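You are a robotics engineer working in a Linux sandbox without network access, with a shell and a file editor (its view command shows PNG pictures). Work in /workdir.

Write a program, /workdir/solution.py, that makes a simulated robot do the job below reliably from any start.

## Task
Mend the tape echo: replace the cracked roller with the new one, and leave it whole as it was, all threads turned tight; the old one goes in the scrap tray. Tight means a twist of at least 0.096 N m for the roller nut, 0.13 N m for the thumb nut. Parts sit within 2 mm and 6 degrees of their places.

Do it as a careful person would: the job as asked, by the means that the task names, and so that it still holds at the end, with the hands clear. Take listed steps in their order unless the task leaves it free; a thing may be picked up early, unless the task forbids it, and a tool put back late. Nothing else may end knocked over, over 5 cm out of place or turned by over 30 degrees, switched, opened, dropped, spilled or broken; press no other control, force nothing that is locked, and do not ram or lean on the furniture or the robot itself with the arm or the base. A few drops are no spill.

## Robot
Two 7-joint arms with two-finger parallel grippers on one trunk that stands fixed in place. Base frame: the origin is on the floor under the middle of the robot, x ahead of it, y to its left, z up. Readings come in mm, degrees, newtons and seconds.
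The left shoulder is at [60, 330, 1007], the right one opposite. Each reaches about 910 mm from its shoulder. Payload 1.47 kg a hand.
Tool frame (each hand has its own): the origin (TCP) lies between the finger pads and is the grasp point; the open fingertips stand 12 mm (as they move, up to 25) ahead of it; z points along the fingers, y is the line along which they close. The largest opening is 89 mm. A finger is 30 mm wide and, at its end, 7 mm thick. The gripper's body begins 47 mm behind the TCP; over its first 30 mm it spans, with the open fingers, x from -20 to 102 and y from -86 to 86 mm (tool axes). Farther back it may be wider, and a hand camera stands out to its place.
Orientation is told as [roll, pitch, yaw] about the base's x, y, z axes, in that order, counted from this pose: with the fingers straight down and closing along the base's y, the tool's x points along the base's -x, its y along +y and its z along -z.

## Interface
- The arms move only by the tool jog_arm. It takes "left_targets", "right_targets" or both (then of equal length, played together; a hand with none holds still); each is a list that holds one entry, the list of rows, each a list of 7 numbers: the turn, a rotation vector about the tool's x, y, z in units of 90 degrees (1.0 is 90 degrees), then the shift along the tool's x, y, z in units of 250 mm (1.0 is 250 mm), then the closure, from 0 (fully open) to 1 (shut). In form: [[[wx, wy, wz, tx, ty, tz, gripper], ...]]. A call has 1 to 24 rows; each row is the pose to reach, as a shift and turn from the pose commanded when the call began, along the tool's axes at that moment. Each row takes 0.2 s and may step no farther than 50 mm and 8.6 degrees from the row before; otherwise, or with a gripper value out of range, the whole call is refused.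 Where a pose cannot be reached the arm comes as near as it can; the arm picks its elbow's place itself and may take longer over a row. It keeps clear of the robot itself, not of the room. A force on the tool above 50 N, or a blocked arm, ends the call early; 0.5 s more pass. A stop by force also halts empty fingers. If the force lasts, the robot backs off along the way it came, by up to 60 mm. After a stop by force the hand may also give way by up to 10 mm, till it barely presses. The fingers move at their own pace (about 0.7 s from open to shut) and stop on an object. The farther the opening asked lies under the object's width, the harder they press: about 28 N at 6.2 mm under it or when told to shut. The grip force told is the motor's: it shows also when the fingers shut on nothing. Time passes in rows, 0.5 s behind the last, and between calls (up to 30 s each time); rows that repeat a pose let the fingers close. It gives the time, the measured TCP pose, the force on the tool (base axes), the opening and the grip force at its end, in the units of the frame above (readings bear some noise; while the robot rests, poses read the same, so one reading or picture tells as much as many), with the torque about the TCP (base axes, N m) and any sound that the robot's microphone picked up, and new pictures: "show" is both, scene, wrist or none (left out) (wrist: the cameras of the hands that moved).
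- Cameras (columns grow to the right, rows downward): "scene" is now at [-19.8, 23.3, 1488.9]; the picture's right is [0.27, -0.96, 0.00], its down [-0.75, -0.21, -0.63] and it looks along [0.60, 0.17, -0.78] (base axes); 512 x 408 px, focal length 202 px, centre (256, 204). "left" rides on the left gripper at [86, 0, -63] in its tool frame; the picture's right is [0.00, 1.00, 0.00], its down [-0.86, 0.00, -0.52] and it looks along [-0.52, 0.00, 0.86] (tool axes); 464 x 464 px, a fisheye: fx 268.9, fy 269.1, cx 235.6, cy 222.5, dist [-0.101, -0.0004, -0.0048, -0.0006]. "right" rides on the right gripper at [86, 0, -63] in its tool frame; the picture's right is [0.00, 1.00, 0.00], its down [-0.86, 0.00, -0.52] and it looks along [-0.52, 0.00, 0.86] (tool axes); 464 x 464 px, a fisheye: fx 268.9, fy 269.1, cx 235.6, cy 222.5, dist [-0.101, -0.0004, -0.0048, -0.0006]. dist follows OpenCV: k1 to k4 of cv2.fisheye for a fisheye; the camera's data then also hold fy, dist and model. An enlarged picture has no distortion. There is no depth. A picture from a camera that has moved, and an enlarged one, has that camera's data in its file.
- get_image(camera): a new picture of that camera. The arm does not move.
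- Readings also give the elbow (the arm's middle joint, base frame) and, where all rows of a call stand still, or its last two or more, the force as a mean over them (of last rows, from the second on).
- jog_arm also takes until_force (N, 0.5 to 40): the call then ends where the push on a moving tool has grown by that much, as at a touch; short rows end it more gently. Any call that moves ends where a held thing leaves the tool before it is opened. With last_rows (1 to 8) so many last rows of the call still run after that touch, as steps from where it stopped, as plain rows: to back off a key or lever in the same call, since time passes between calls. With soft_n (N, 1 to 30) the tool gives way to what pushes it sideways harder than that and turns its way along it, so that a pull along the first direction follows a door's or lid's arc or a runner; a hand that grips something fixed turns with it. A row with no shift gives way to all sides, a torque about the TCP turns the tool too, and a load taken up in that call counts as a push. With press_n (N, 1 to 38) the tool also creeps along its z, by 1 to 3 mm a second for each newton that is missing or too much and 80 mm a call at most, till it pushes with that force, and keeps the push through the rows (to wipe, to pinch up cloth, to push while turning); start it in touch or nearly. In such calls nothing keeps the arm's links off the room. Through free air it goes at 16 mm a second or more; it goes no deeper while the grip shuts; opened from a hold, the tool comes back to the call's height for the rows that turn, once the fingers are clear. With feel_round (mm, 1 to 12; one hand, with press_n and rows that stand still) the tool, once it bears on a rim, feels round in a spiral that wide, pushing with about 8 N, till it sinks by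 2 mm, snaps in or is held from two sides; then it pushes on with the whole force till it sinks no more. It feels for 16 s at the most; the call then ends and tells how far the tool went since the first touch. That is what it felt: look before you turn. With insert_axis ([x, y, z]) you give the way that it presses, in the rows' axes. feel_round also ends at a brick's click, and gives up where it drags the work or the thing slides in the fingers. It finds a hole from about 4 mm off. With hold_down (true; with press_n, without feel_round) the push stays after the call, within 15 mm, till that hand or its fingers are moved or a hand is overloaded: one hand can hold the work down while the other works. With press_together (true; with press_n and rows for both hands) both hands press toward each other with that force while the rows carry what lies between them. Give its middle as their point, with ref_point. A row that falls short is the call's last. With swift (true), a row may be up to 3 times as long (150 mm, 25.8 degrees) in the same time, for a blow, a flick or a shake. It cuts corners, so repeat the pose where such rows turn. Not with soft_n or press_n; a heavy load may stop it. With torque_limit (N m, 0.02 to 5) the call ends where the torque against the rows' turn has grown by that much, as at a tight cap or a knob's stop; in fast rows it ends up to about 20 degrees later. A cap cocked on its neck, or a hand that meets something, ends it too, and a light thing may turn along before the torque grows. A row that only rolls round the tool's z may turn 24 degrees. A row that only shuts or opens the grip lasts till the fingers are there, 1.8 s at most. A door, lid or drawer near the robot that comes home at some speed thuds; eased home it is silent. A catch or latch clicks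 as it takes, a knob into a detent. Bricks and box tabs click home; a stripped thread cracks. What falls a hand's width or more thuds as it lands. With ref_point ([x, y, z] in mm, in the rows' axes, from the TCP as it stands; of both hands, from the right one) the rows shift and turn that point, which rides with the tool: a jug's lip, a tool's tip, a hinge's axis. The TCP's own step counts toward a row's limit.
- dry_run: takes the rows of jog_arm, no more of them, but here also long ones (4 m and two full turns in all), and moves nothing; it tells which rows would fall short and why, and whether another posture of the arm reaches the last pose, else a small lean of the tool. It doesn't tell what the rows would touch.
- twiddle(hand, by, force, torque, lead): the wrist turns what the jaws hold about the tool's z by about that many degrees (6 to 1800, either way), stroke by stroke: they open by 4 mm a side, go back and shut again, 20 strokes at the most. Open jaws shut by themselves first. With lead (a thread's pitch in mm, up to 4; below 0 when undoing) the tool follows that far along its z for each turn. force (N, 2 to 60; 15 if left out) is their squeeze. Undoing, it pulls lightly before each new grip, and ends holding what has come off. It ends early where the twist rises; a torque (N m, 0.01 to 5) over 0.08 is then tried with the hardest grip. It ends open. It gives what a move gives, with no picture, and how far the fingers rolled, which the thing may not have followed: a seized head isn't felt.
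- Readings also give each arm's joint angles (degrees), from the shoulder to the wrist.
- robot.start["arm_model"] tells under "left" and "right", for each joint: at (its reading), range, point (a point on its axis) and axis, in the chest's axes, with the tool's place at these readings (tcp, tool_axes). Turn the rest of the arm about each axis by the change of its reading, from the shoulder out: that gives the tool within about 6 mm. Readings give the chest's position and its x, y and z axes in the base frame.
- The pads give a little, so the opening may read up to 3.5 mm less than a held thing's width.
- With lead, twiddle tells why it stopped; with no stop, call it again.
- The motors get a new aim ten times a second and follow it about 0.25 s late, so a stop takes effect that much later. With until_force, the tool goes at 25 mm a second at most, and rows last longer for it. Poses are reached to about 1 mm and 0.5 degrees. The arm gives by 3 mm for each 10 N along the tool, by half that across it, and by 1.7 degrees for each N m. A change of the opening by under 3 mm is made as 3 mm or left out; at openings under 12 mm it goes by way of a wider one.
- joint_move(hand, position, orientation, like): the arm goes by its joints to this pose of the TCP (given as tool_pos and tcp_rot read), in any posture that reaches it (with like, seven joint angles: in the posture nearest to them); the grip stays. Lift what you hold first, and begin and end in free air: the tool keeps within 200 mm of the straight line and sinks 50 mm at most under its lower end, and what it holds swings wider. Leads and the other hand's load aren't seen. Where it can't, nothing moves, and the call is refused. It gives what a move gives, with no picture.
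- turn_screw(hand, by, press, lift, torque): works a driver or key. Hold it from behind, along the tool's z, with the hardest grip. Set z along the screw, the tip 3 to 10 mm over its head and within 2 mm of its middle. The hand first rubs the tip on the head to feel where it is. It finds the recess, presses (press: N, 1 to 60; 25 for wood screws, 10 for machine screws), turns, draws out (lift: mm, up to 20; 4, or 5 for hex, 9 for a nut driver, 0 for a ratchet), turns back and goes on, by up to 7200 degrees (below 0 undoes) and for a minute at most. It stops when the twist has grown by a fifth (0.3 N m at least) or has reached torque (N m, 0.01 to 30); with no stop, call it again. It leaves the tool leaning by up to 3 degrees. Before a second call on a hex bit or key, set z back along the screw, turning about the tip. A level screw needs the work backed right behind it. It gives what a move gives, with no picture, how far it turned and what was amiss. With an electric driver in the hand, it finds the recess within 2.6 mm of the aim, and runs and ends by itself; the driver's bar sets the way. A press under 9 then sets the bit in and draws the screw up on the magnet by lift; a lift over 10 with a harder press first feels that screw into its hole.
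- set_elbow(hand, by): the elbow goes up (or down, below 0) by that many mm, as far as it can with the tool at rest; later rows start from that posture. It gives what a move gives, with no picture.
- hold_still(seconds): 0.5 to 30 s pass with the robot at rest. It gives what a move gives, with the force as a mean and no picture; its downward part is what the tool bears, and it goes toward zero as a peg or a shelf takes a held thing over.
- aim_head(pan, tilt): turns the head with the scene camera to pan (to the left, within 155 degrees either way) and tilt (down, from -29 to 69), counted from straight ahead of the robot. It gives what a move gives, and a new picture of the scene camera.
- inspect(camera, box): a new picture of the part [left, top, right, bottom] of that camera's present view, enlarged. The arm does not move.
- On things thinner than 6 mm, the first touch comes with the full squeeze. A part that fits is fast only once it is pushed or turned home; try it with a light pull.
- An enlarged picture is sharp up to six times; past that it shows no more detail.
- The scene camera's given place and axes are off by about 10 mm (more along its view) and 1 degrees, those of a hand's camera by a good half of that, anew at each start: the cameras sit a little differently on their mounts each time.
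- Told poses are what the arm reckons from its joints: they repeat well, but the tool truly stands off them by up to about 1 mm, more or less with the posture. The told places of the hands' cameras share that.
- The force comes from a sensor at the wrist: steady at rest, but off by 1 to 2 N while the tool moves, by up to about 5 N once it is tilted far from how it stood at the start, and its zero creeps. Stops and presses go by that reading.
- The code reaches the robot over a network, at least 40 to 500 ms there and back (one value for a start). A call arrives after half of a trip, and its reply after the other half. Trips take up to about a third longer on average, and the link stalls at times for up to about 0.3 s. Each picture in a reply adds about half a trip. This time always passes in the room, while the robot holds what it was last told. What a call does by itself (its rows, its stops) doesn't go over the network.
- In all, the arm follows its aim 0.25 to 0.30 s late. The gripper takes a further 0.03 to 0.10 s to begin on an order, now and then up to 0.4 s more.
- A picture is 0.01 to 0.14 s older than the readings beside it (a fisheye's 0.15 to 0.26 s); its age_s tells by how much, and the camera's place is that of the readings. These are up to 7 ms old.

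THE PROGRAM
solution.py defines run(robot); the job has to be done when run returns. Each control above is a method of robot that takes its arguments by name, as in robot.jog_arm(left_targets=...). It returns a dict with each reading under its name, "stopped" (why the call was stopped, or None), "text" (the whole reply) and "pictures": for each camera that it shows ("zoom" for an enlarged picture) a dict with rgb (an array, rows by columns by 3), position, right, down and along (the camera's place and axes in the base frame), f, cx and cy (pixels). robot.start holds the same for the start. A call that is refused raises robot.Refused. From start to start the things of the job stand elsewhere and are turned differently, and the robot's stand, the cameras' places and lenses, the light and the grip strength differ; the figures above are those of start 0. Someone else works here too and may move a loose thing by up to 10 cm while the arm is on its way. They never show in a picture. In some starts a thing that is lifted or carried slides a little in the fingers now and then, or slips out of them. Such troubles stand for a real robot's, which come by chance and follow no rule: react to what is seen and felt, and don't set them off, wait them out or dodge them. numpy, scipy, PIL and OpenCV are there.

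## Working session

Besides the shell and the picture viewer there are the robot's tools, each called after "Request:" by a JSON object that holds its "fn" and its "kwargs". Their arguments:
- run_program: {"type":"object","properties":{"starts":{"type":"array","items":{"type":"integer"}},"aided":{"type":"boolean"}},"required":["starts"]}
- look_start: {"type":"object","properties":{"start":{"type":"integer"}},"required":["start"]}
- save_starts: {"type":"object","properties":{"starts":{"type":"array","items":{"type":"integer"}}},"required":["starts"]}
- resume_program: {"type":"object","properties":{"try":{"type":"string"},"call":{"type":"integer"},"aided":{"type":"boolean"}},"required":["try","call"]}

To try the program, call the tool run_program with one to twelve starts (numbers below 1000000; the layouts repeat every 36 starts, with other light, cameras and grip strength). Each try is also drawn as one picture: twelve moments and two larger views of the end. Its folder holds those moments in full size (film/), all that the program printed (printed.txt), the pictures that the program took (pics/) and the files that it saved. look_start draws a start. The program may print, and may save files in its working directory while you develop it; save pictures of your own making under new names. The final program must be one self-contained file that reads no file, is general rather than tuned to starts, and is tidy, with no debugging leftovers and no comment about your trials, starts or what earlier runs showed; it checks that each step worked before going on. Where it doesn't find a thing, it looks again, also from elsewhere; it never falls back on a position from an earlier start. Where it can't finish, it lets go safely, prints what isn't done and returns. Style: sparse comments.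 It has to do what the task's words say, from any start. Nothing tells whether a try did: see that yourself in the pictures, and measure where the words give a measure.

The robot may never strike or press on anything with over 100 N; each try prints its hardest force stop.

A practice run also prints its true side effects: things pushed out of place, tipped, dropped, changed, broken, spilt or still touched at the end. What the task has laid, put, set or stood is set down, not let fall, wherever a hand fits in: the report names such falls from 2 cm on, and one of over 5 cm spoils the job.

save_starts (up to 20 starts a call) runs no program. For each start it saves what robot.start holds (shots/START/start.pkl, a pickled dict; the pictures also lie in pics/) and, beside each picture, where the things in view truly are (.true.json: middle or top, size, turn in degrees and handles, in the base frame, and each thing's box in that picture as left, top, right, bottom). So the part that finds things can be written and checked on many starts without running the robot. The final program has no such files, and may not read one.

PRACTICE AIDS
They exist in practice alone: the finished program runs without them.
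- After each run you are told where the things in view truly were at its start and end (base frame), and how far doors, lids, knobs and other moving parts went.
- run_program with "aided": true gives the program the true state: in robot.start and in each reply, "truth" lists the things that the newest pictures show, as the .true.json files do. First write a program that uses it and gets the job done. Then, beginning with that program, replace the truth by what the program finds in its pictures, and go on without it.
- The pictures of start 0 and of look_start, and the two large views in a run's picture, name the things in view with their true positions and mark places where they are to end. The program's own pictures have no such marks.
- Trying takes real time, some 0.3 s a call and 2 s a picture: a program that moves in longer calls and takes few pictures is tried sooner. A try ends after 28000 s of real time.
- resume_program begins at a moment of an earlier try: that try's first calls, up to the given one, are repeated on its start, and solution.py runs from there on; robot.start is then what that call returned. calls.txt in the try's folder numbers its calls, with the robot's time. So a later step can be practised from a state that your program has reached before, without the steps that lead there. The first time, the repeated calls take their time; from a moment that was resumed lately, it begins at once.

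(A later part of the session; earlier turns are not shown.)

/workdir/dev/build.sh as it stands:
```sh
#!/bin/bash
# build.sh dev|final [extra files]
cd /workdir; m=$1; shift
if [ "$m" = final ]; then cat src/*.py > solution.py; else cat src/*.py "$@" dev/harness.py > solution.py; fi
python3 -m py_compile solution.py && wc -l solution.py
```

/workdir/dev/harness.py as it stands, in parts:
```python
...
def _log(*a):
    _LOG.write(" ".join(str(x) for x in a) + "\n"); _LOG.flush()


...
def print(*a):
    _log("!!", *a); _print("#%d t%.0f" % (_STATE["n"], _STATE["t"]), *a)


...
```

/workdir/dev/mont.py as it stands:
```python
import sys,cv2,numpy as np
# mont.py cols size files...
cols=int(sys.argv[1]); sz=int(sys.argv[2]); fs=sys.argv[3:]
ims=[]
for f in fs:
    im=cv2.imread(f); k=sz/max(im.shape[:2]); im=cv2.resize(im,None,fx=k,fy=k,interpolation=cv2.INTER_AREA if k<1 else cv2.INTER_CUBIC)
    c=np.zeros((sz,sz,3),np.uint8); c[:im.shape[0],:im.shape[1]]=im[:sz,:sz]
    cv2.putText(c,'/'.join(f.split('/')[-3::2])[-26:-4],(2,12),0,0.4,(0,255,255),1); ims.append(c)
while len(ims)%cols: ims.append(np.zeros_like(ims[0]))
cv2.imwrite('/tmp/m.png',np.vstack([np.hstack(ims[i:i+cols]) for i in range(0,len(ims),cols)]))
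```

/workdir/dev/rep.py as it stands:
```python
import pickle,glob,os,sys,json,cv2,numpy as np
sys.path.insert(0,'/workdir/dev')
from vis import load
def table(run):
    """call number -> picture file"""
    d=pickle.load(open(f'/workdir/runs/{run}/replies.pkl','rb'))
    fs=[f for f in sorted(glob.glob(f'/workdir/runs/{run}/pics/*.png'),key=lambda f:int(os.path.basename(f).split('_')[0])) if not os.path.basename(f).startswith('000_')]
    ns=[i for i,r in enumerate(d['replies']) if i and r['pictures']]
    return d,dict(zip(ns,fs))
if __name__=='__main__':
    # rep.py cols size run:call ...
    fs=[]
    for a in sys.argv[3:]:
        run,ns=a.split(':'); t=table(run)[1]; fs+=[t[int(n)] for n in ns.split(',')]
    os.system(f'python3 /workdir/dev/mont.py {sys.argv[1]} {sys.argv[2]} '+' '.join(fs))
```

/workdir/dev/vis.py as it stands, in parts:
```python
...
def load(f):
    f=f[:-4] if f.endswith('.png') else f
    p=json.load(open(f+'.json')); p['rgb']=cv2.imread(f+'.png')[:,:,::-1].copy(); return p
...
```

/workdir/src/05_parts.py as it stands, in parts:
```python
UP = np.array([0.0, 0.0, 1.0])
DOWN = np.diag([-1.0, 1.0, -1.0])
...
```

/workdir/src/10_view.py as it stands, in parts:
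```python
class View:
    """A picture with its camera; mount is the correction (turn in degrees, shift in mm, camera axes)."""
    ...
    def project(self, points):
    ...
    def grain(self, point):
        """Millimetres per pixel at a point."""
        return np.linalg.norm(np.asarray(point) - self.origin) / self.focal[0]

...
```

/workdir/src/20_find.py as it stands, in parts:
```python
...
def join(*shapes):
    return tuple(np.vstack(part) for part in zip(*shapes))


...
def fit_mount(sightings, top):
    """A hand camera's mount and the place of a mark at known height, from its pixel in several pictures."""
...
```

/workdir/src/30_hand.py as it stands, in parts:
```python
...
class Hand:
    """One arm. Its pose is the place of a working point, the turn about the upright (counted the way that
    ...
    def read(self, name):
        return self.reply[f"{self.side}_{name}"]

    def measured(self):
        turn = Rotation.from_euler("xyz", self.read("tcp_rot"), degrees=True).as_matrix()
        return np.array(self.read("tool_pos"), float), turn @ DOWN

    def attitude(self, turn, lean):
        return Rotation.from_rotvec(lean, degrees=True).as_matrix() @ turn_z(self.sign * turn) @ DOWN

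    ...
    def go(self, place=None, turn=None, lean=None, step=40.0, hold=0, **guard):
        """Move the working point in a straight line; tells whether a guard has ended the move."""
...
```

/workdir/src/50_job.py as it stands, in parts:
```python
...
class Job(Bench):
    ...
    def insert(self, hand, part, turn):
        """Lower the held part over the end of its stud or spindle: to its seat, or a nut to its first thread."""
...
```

```bash
cd /workdir; for s in 1 8; do grep -A1 "measure_echo/look" runs/012_start$s/log.txt | grep sight | head -2 | cut -c1-170; grep "== calib" runs/012_start$s/log.txt; grep "calibrate/go.*until" runs/012_start$s/log.txt | cut -c1-140; done; python3 dev/rep.py 4 400 012_start0:54,55 012_start8:51,52
```

```text
      sight thumb nut [ 640.91 -144.3   851.34] -> [-0.44 -0.23  0.  ] score 0.93 r 3.31 share 0.89 warm 0.07 | true ([640.0, -145.0, 845.0], 0, -90.0)
      sight thumb nut [640.91   5.7  851.34] -> [-0.92 -1.03  0.  ] score 0.99 r 3.31 share 0.99 warm 0.02 | true ([640.0, 5.0, 845.0], 0, -90.0)
   == calibrate [''] None (array([-0.19,  0.01,  0.07, -2.64,  0.01, -6.9 ]), array([640.25, -70.02, 740.35]))
   == calibrate [''] None (array([-0.88, -0.43,  0.69,  2.61,  4.31,  2.  ]), array([640.91, -69.3 , 740.34]))
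9 t21 prepare/calibrate/go r {'until_force': 2.5} p [645.4, -144.0, 876.5] [0.0, -0.2, -20.1] F [-0.1, -0.2, 0.6] Mz 0.0 op 7.7 0.0 j7 -156.
31 t54 prepare/calibrate/go l {'until_force': 2.5} p [634.0, 1.9, 876.8] [-0.1, 0.2, 19.6] F [-0.2, 0.3, 0.0] Mz 0.01 op 7.9 0.0 j7 -137.3 e
32 t55 prepare/calibrate/go l {'until_force': 2.5} p [634.1, 1.9, 876.5] [-0.1, 0.2, 19.6] F [-0.2, 0.3, 0.6] Mz 0.0 op 7.9 0.0 j7 -137.2 el
      sight thumb nut [689.82   5.02 850.94] -> [ 1.64 -0.64  0.  ] score 0.80 r 3.34 share 0.96 warm 0.08 | true ([690.0, 5.0, 845.0], 0, -90.0)
      sight thumb nut [692.44 155.   850.94] -> [-3.29  1.77  0.  ] score 0.95 r 3.41 share 0.81 warm 0.01 | true ([690.0, 155.0, 845.0], 0, -90.0)
   == calibrate [''] None (array([-1.32,  1.2 , -0.64, -7.63, -0.87, -8.82]), array([688.79,  80.97, 739.54]))
   == calibrate [''] None (array([-0.6 , -1.23,  1.04,  0.83,  3.86, -7.99]), array([691.13,  80.01, 739.94]))
9 t19 prepare/calibrate/go l {'until_force': 2.5} p [692.5, 161.1, 875.7] [0.1, 0.2, 19.9] F [-0.5, 0.0, 0.7] Mz 0.0 op 7.1 0.0 j7 -123.5 el
31 t50 prepare/calibrate/go r {'until_force': 2.5} p [683.2, 10.1, 876.1] [0.3, -0.2, -20.2] F [0.0, -0.1, 1.9] Mz 0.01 op 7.5 0.1 j7 -136.0
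32 t52 prepare/calibrate/go r {'until_force': 2.5} p [683.0, 10.1, 876.1] [0.2, -0.1, -20.2] F [-0.2, -0.3, 1.6] Mz -0.01 op 7.5 0.1 j7 -135
```

View /tmp/m.png

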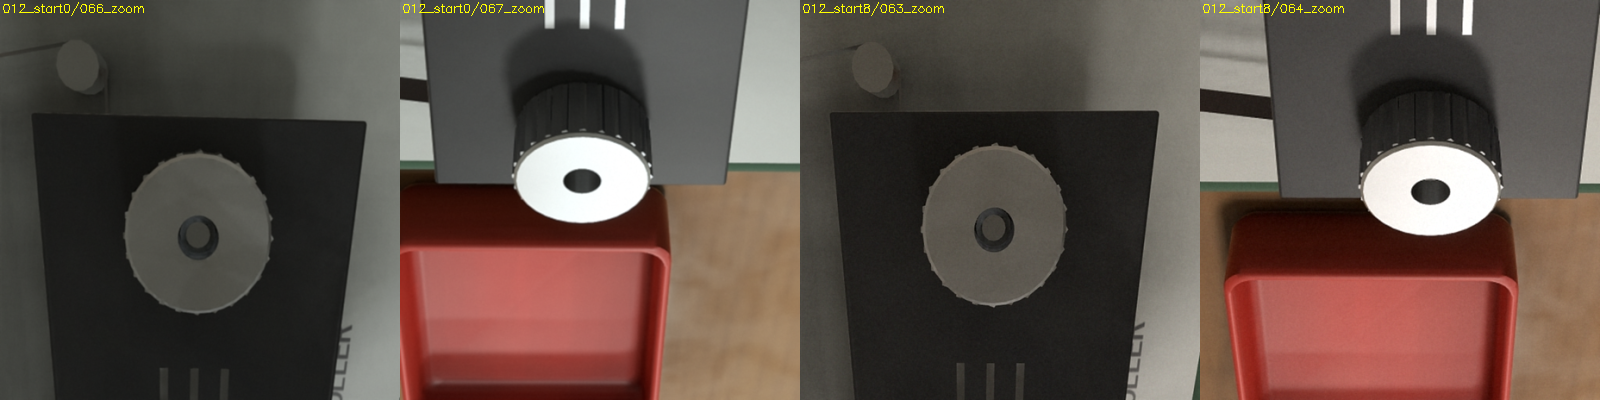

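```bash
cd /workdir; cat > /tmp/t.py <<'E'
import sys,glob; sys.path.insert(0,'/workdir/dev')
from rep import *
exec(''.join(open(f).read() for f in sorted(glob.glob('/workdir/src/[0-3]*.py'))))
np.set_printoptions(precision=2, suppress=True, linewidth=200)
d,t=table('012_start0'); R=d['replies']
print([k for k in R[6]], R[6]['pictures']['zoom'].keys())
def cam(r,h):
    A=Rotation.from_euler('xyz',r[h+'_tcp_rot'],degrees=True).as_matrix()@DOWN
    return np.array(r[h+'_tool_pos'])+A@[86,0,-63]
for n in (13,15,17,19,21,23,25,50,51,54,55):
    p=R[n]['pictures']['zoom']; k=n-1
    while 'left_tool_pos' not in R[k]: k-=1
    print(n,np.array(p['position'])-cam(R[k],'left'),p.get('age_s'),R[n].get('time_s'),R[k]['time_s'])
for run in ('012_start0','012_start1','012_start8'):
    d,t=table(run)
    S=[s for s in d['sights'] if 'calibrate' in s['stack'] and s['half']==14]
    for k in (0,7):
        sg=[]
        for s in S[k:k+7]:
            p=load(t[s['n']]); sg.append((p,View(p).project(s['found'])))
        m,top,e=fit_mount(sg,S[k]['centre'])
        print(run,m,top,round(e,2)); print('    ',np.array([(View(p,m).project(top)-u)*View(p).grain(top) for p,u in sg]).ravel())
E
python3 /tmp/t.py
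```

```text
['stopped', 'text', '3.91 times; it has an f, cx and cy of its own', 'truth', 'pictures'] dict_keys(['position', 'right', 'down', 'along', 'f', 'cx', 'cy', 'age_s'])
13 [ 0.22 -0.88 -0.45] 0.175 None 23.0
15 [ 0.22 -0.91 -0.5 ] 0.185 None 24.4
17 [-0.04 -1.2  -0.5 ] 0.166 None 26.9
19 [ 0.67 -1.46 -0.75] 0.18 None 29.5
21 [ 0.74 -0.87 -0.55] 0.161 None 32.0
23 [ 0.49 -0.83 -0.75] 0.161 None 33.3
25 [ 0.39 -1.17 -0.65] 0.164 None 36.7
50 [ 0.38 -0.99 -0.8 ] 0.167 None 75.3
51 [ 0.08 -1.39 -0.9 ] 0.188 None 75.3
54 [ 0.37 -1.3  -0.8 ] 0.164 None 77.6
55 [ 0.37 -1.3  -0.8 ] 0.184 None 77.6
012_start0 [ 0.41  0.11  0.24 -0.68 -0.51 -5.94] [639.9  153.73 850.74] 0.05
     [-0.05  0.02  0.03 -0.08 -0.21  0.16  0.17  0.04  0.01 -0.04 -0.06 -0.06  0.1  -0.01]
012_start0 [ 0.79 -0.32 -0.09 -4.09 -1.63 -0.2 ] [639.96   5.03 850.93] 0.12
     [-0.13  0.01  0.03  0.19 -0.41 -0.5   0.12 -0.01  0.05  0.01 -0.03  0.18  0.2  -0.13]
012_start1 [-0.19  0.01  0.07 -2.64  0.01 -6.9 ] [ 640.25 -145.02  851.35] 0.04
     [-0.03 -0.07 -0.03 -0.09  0.08 -0.   -0.02  0.05  0.   -0.   -0.14  0.03  0.16  0.09]
012_start1 [-0.88 -0.43  0.69  2.61  4.31  2.  ] [640.91   5.7  851.34] 0.09
     [ 0.   -0.05 -0.13 -0.06  0.06  0.12  0.1  -0.02 -0.11 -0.1   0.15  0.   -0.09  0.13]
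012_start8 [-1.32  1.2  -0.64 -7.63 -0.87 -8.82] [690.1  155.96 850.54] 0.15
     [ 0.1   0.01 -0.2  -0.76  0.27  0.18 -0.18  0.04  0.19 -0.06  0.05  0.11 -0.27 -0.03]
012_start8 [-0.6  -1.23  1.04  0.83  3.86 -7.99] [689.82   5.02 850.94] 0.07
     [-0.07  0.07 -0.01 -0.09  0.3   0.38 -0.3   0.01 -0.02 -0.03  0.16  0.03 -0.03 -0.3 ]
```

```bash
cd /workdir; cat > dev/e10.py <<'E'


def run(robot):
    def cam(r, h):
        A = Rotation.from_euler('xyz', r[h + '_tcp_rot'], degrees=True).as_matrix() @ DOWN
        return np.array(r[h + '_tool_pos']) + A @ [86, 0, -63]
    for side in ("left", "right"):
        hand = Hand(robot, side); s = hand.sign
        _log(side, "start cam diff", np.array(robot.start["pictures"][side]["position"]) - cam(robot.start, side), robot.start["pictures"][side]["right"])
        def settle(tag, n=4):
            out = [hand.measured()[0] - hand.tcp]; ang = [Rotation.from_matrix(hand.measured()[1] @ hand.attitude(hand.turn, hand.lean).T).as_rotvec(degrees=True)]
            for i in range(n):
                hand.reply = robot.hold_still(seconds=0.5)
                out.append(hand.measured()[0] - hand.tcp); ang.append(Rotation.from_matrix(hand.measured()[1] @ hand.attitude(hand.turn, hand.lean).T).as_rotvec(degrees=True))
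            z = robot.inspect(camera=side, box=[200, 200, 280, 280])["pictures"]["zoom"]
            g = robot.get_image(camera=side)
            _log("##", side, tag, np.array(out).round(1).tolist(), "ang", ang[0].round(1), ang[-1].round(1), "zoom", np.array(z["position"]) - cam(hand.reply, side), "img", np.array(g["pictures"][side]["position"]) - cam(hand.reply, side), np.round(hand.read("joint angles")), len(g))
        hand.go(np.array([620, s * 100, 960.]), 30); settle("far")
        hand.reply = robot.set_elbow(hand=side, by=150); settle("elbow")
        hand.go(turn=120); settle("turn")
        hand.go(turn=270); settle("turn")
        hand.reply = robot.set_elbow(hand=side, by=150); settle("elbow")
        hand.go(hand.place - 30 * UP); settle("down")
        hand.go(hand.place - 20 * UP, step=4); settle("slow down")
        hand.go(hand.place + [0.5, 0, 0]); settle("x.5")
        hand.go(hand.place + [0, 0.5, 0]); settle("y.5")
        hand.go(hand.place + [-1, -1, 0]); settle("-1")
        hand.go(np.array([520, s * 330, 1000.]), 40); settle("rest")
        hand.reply = robot.set_elbow(hand=side, by=150); settle("elbow")
        hand.go(np.array([690, s * 5, 890.]), 90); settle("reach")
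        hand.reply = robot.set_elbow(hand=side, by=150); settle("elbow")
        hand.go(np.array([520, s * 330, 1000.]), 40); settle("rest")
E
dev/build.sh dev dev/e10.py
```

```text
1150 solution.py
```

Request:
{"fn": "run_program", "kwargs": {"starts": [0], "aided": true}}

```text
start 0: the program ran to its end; ended at 200 s after 212 calls; force stops 0; side effects: none; picture: runs/013_start0/film.png
truly, at the start (base frame, mm): new roller middle [567.0, -128.0, 747.0], turned 37.0 degrees; head cover middle [640.0, 80.0, 831.0], turned -90.0 degrees; thumb nut middle [640.0, 155.0, 845.0], turned -90.0 degrees; thumb nut middle [640.0, 5.0, 845.0], turned -90.0 degrees; echo scrap top [655.0, 360.0, 744.0], turned -90.0 degrees; scrap tray middle [655.0, 360.0, 752.0], turned -90.0 degrees; tape echo middle [679.0, 80.0, 793.0], turned -90.0 degrees
truly, at the end (base frame, mm): new roller middle [567.0, -128.0, 747.0], turned 37.0 degrees; head cover middle [640.0, 80.0, 831.0], turned -90.0 degrees; thumb nut middle [640.0, 155.0, 845.0], turned -90.0 degrees; thumb nut middle [640.0, 5.0, 845.0], turned -90.0 degrees; echo scrap top [655.0, 360.0, 744.0], turned -90.0 degrees; scrap tray middle [655.0, 360.0, 752.0], turned -90.0 degrees; tape echo middle [679.0, 80.0, 793.0], turned -90.0 degrees
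calls 212 sim 200.0 real 167
```

```bash
cd /workdir; grep -A3 "set_elbow" runs/013_start0/calls.txt | head -4; grep "##\|start cam\|   >" runs/013_start0/log.txt | sed 's/, /,/g; s/  */ /g' | cut -c1-260
```

```text
8 7.7 s set_elbow
9 8.8 s hold_still
10 9.8 s hold_still
11 10.9 s hold_still
left start cam diff [ 0.11 -1.08 -0.75] [-0. 1. 0.]
## left far [[-0.2,-0.2,0.9],[-0.5,0.2,-0.1],[-0.4,0.2,-0.2],[-0.4,0.2,-0.2],[-0.4,0.2,-0.2]] ang [ 0.1 0. -0. ] [ 0. -0.1 -0.1] zoom [ 0.05 -1.28 -0.35] img [ 0.05 -1.28 -0.35] [ 164. -39. -124. 80. -32. 78. -109.] 5
 > left hand out of reach,approached as far as the arm can: row 1
## left elbow [[-0.1,-0.2,0.2],[-0.2,-0.3,0.1],[-0.2,-0.3,0.2],[-0.2,-0.2,0.1],[-0.2,-0.2,0.1]] ang [ 0. 0. -0.1] [ 0.1 -0. -0.1] zoom [ 0.09 -1.18 -0.35] img [ 0.09 -1.18 -0.35] [ 174. -33. -140. 81. -21. 74. -115.] 5
## left turn [[-0.5,-0.1,0.3],[-0.3,0.0,0.2],[-0.3,0.0,0.2],[-0.4,0.0,0.2],[-0.4,0.0,0.2]] ang [ 0. 0. -0.1] [ 0. 0. -0.2] zoom [ 0.26 -1.37 -0.4 ] img [ 0.26 -1.37 -0.4 ] [ 165. -38. -126. 80. -31. 77. -20.] 5
## left turn [[0.2,-0.1,0.4],[0.2,-0.3,0.6],[0.2,-0.3,0.6],[0.2,-0.3,0.6],[0.2,-0.3,0.6]] ang [ 0. -0.1 0.1] [ 0.1 -0.2 -0.1] zoom [ 0.17 -0.89 -0.85] img [ 0.17 -0.89 -0.85] [ 165. -38. -125. 80. -31. 77. 130.] 5
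 > left hand out of reach,approached as far as the arm can: row 1
## left elbow [[-0.5,-0.2,0.1],[-0.5,-0.2,-0.1],[-0.5,-0.2,0.0],[-0.5,-0.2,0.0],[-0.5,-0.2,0.0]] ang [ 0.1 -0.1 -0.1] [ 0.1 -0.1 -0.1] zoom [-0.04 -0.89 -0.75] img [-0.04 -0.89 -0.75] [ 174. -32. -142. 81. -20. 74. 124.] 5
## left down [[-0.6,-0.5,0.0],[-0.6,-0.6,0.3],[-0.6,-0.6,0.3],[-0.6,-0.6,0.3],[-0.6,-0.6,0.3]] ang [ 0.1 -0.2 -0.1] [ 0.1 -0.2 -0.1] zoom [ 0.47 -0.99 -0.55] img [ 0.47 -0.99 -0.55] [ 171. -35. -137. 85. -24. 70. 127.] 5
## left slow down [[-0.2,0.2,-0.4],[-0.2,0.1,0.0],[-0.2,0.1,0.0],[-0.2,0.1,0.0],[-0.2,0.1,0.0]] ang [ 0.1 -0.1 -0.1] [ 0.1 -0.2 -0.1] zoom [ 0.37 -0.89 -0.55] img [ 0.37 -0.89 -0.55] [ 164. -40. -127. 86. -34. 70. 132.] 5
## left x.5 [[-0.7,0.1,0.0],[-0.7,0.1,0.0],[-0.7,0.1,0.0],[-0.7,0.1,0.0],[-0.7,0.1,0.0]] ang [ 0.1 -0.2 -0.1] [ 0.1 -0.2 -0.1] zoom [ 0.37 -0.89 -0.55] img [ 0.37 -0.89 -0.55] [ 164. -40. -127. 86. -34. 70. 132.] 5
## left y.5 [[0.3,-0.3,0.1],[0.2,-0.3,-0.1],[0.3,-0.3,0.0],[0.3,-0.3,0.0],[0.3,-0.3,0.0]] ang [ 0.1 -0.2 -0.1] [ 0.1 -0.2 -0.1] zoom [ 0.27 -0.69 -0.55] img [ 0.27 -0.69 -0.55] [ 164. -41. -127. 86. -34. 71. 132.] 5
## left -1 [[0.2,-0.6,0.3],[0.3,-0.5,0.1],[0.3,-0.5,0.1],[0.3,-0.5,0.1],[0.3,-0.5,0.1]] ang [ 0.1 -0.2 -0.1] [ 0.1 -0.2 -0.1] zoom [ 0.37 -0.89 -0.75] img [ 0.37 -0.89 -0.75] [ 164. -40. -127. 86. -34. 70. 132.] 5
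## left rest [[0.0,-0.4,0.0],[0.2,-0.3,-0.3],[0.2,-0.3,-0.3],[0.2,-0.3,-0.3],[0.2,-0.3,-0.3]] ang [ 0.1 -0.2 -0.2] [ 0.2 -0.1 0. ] zoom [ 0.18 -1.2 -0.4 ] img [ 0.18 -1.2 -0.4 ] [106. -63. -69. 110. -58. 98. -97.] 5
## left elbow [[0.1,-0.5,-0.1],[0.1,-0.1,-0.2],[0.1,-0.1,-0.2],[0.1,-0.1,-0.2],[0.1,-0.1,-0.2]] ang [-0.1 0.1 -0.2] [-0.1 0.1 -0.2] zoom [ 0.09 -1.12 -0.55] img [ 0.09 -1.12 -0.55] [ 71. -8. -68. 115. -8. 69. -134.] 5
## left reach [[-0.2,-0.1,0.5],[-0.1,-0.2,0.5],[-0.1,-0.2,0.5],[-0.1,-0.2,0.5],[-0.1,-0.2,0.5]] ang [0.2 0.2 0.2] [0.1 0.2 0. ] zoom [ 0.22 -1.51 -0.65] img [ 0.22 -1.51 -0.65] [ 39. 67. -43. 33. 39. 88. -72.] 5
 > left hand out of reach,approached as far as the arm can: row 1
## left elbow [[-0.1,-0.2,0.5],[-0.1,-0.2,0.5],[-0.1,-0.2,0.5],[-0.1,-0.2,0.5],[-0.1,-0.2,0.5]] ang [0.1 0.2 0. ] [0.1 0.2 0. ] zoom [ 0.22 -1.51 -0.65] img [ 0.22 -1.51 -0.65] [ 39. 67. -43. 33. 39. 88. -72.] 5
## left rest [[0.0,0.9,-0.7],[-0.3,0.0,0.1],[-0.3,0.0,0.1],[-0.3,0.0,0.1],[-0.3,0.0,0.1]] ang [ 0.1 -0. -0.1] [0.2 0.1 0. ] zoom [ 0.22 -0.98 -0.65] img [ 0.22 -0.98 -0.65] [ 68. -7. -65. 115. -7. 69. -134.] 5
right start cam diff [-0.3 -0.2 0.2] [-0. 1. -0.]
## right far [[0.2,-0.2,0.6],[-0.1,-0.1,-0.3],[-0.1,-0.1,-0.3],[-0.1,-0.1,-0.3],[-0.1,-0.1,-0.3]] ang [ 0.2 -0. -0.1] [ 0.3 -0.2 -0. ] zoom [-0.16 -0.01 0.6 ] img [-0.16 -0.01 0.6 ] [ 44. 30. -29. 82. 15. 72. -136.] 5
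 > right hand out of reach,approached as far as the arm can: row 1
## right elbow [[0.0,0.0,0.2],[-0.1,-0.1,0.1],[-0.1,0.0,0.1],[-0.1,-0.1,0.1],[-0.1,-0.1,0.1]] ang [ 0.1 -0. 0. ] [ 0.1 -0. 0. ] zoom [-0.27 0.2 0.7 ] img [-0.27 0.2 0.7 ] [ 28. 27. -7. 82. 4. 71. -130.] 5
## right turn [[0.1,0.0,0.1],[0.1,0.1,0.2],[0.1,0.1,0.2],[0.1,0.1,0.2],[0.1,0.1,0.2]] ang [ 0. -0.1 -0.2] [ 0.1 -0.2 -0. ] zoom [0.11 0.36 0.5 ] img [0.11 0.36 0.5 ] [ 36. 28. -19. 82. 9. 71. -43.] 5
## right turn [[-0.3,-0.2,-0.2],[-0.4,-0.1,-0.5],[-0.4,-0.1,-0.5],[-0.4,-0.1,-0.5],[-0.4,-0.1,-0.5]] ang [-0.1 0. -0.1] [0. 0. 0.1] zoom [-0.05 -0. 0.7 ] img [-0.05 -0. 0.7 ] [ 54. 34. -44. 81. 24. 74. 99.] 5
 > right hand out of reach,approached as far as the arm can: row 1
## right elbow [[-0.4,-0.1,-0.3],[-0.4,-0.1,-0.5],[-0.4,-0.1,-0.5],[-0.4,-0.1,-0.5],[-0.4,-0.1,-0.5]] ang [-0.1 -0. 0.1] [0. 0. 0.1] zoom [-0.05 -0. 0.7 ] img [-0.05 -0. 0.7 ] [ 30. 27. -10. 82. 5. 71. 110.] 5
## right down [[0.0,-0.1,-0.1],[0.1,0.0,0.3],[0.1,0.0,0.2],[0.1,0.0,0.3],[0.1,0.0,0.3]] ang [-0.1 0.1 0.1] [0. 0. 0.1] zoom [ 0.25 -0.2 0.6 ] img [ 0.25 -0.2 0.6 ] [ 30. 28. -9. 85. 5. 67. 109.] 5
## right slow down [[0.1,0.1,-0.4],[0.2,0.0,-0.1],[0.2,0.0,-0.1],[0.2,0.1,-0.1],[0.2,0.0,-0.1]] ang [-0.1 -0. 0.1] [0. 0. 0.1] zoom [-0.05 -0.5 0.5 ] img [-0.05 -0.5 0.5 ] [ 30. 29. -9. 87. 5. 64. 109.] 5
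## right x.5 [[-0.3,0.0,-0.2],[-0.3,0.0,-0.2],[-0.3,0.0,-0.2],[-0.3,0.1,-0.1],[-0.3,0.0,-0.1]] ang [0. 0. 0.1] [0. 0. 0.1] zoom [-0.05 -0.5 0.5 ] img [-0.05 -0.5 0.5 ] [ 30. 29. -9. 87. 5. 64. 109.] 5
## right y.5 [[-0.6,0.0,0.0],[-0.7,0.3,-0.1],[-0.7,0.3,0.0],[-0.7,0.3,0.0],[-0.7,0.3,0.0]] ang [0. 0. 0.1] [0. 0. 0.1] zoom [ 0.25 -0.2 0.2 ] img [ 0.25 -0.2 0.2 ] [ 30. 29. -9. 87. 5. 64. 109.] 5
## right -1 [[-0.5,0.0,-0.3],[-0.5,0.2,0.0],[-0.5,0.2,-0.1],[-0.5,0.2,-0.1],[-0.5,0.2,-0.1]] ang [-0.1 -0. 0.1] [0. 0. 0.1] zoom [ 0.15 -0. 0.4 ] img [ 0.15 -0. 0.4 ] [ 30. 29. -9. 87. 5. 64. 109.] 5
## right rest [[-0.1,0.2,0.6],[-0.2,0.5,0.2],[-0.2,0.5,0.2],[-0.2,0.5,0.2],[-0.2,0.5,0.2]] ang [ 0.3 -0.1 -0.1] [ 0.2 -0.1 -0.2] zoom [-0.06 0.13 0.35] img [-0.06 0.13 0.35] [ 1. -3. -1. 115. 0. 68. -140.] 5
 > right hand out of reach,approached as far as the arm can: row 1
## right elbow [[-0.2,0.5,0.2],[-0.2,0.5,0.2],[-0.2,0.5,0.2],[-0.2,0.5,0.2],[-0.2,0.5,0.2]] ang [ 0.2 -0.1 -0.2] [ 0.2 -0.1 -0.2] zoom [-0.06 0.13 0.35] img [-0.06 0.13 0.35] [ 1. -3. -1. 115. 0. 68. -140.] 5
## right reach [[0.7,-0.2,1.2],[0.7,-0.2,1.3],[0.7,-0.2,1.2],[0.7,-0.2,1.2],[0.7,-0.2,1.2]] ang [-0.1 -0.3 -0.1] [-0.1 -0.4 -0.1] zoom [0.23 0.11 0.66] img [0.23 0.21 0.66] [ 26. 60. 4. 38. -3. 82. -62.] 5
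 > right hand out of reach,approached as far as the arm can: row 1
## right elbow [[0.7,-0.2,1.2],[0.7,-0.2,1.2],[0.7,-0.2,1.2],[0.7,-0.2,1.2],[0.7,-0.2,1.2]] ang [-0.1 -0.4 -0.1] [-0.1 -0.4 -0.1] zoom [0.13 0.21 0.66] img [0.23 0.11 0.66] [ 26. 60. 4. 38. -3. 82. -62.] 5
## right rest [[-0.2,-0.6,0.3],[-0.2,-0.6,0.3],[-0.1,-0.6,0.3],[-0.2,-0.6,0.3],[-0.1,-0.6,0.3]] ang [ 0.2 -0.1 -0. ] [ 0.2 -0.1 -0. ] zoom [-0.26 -0.04 0.35] img [-0.26 0.06 0.35] [ -3. -3. 2. 115. 0. 68. -140.] 5
```

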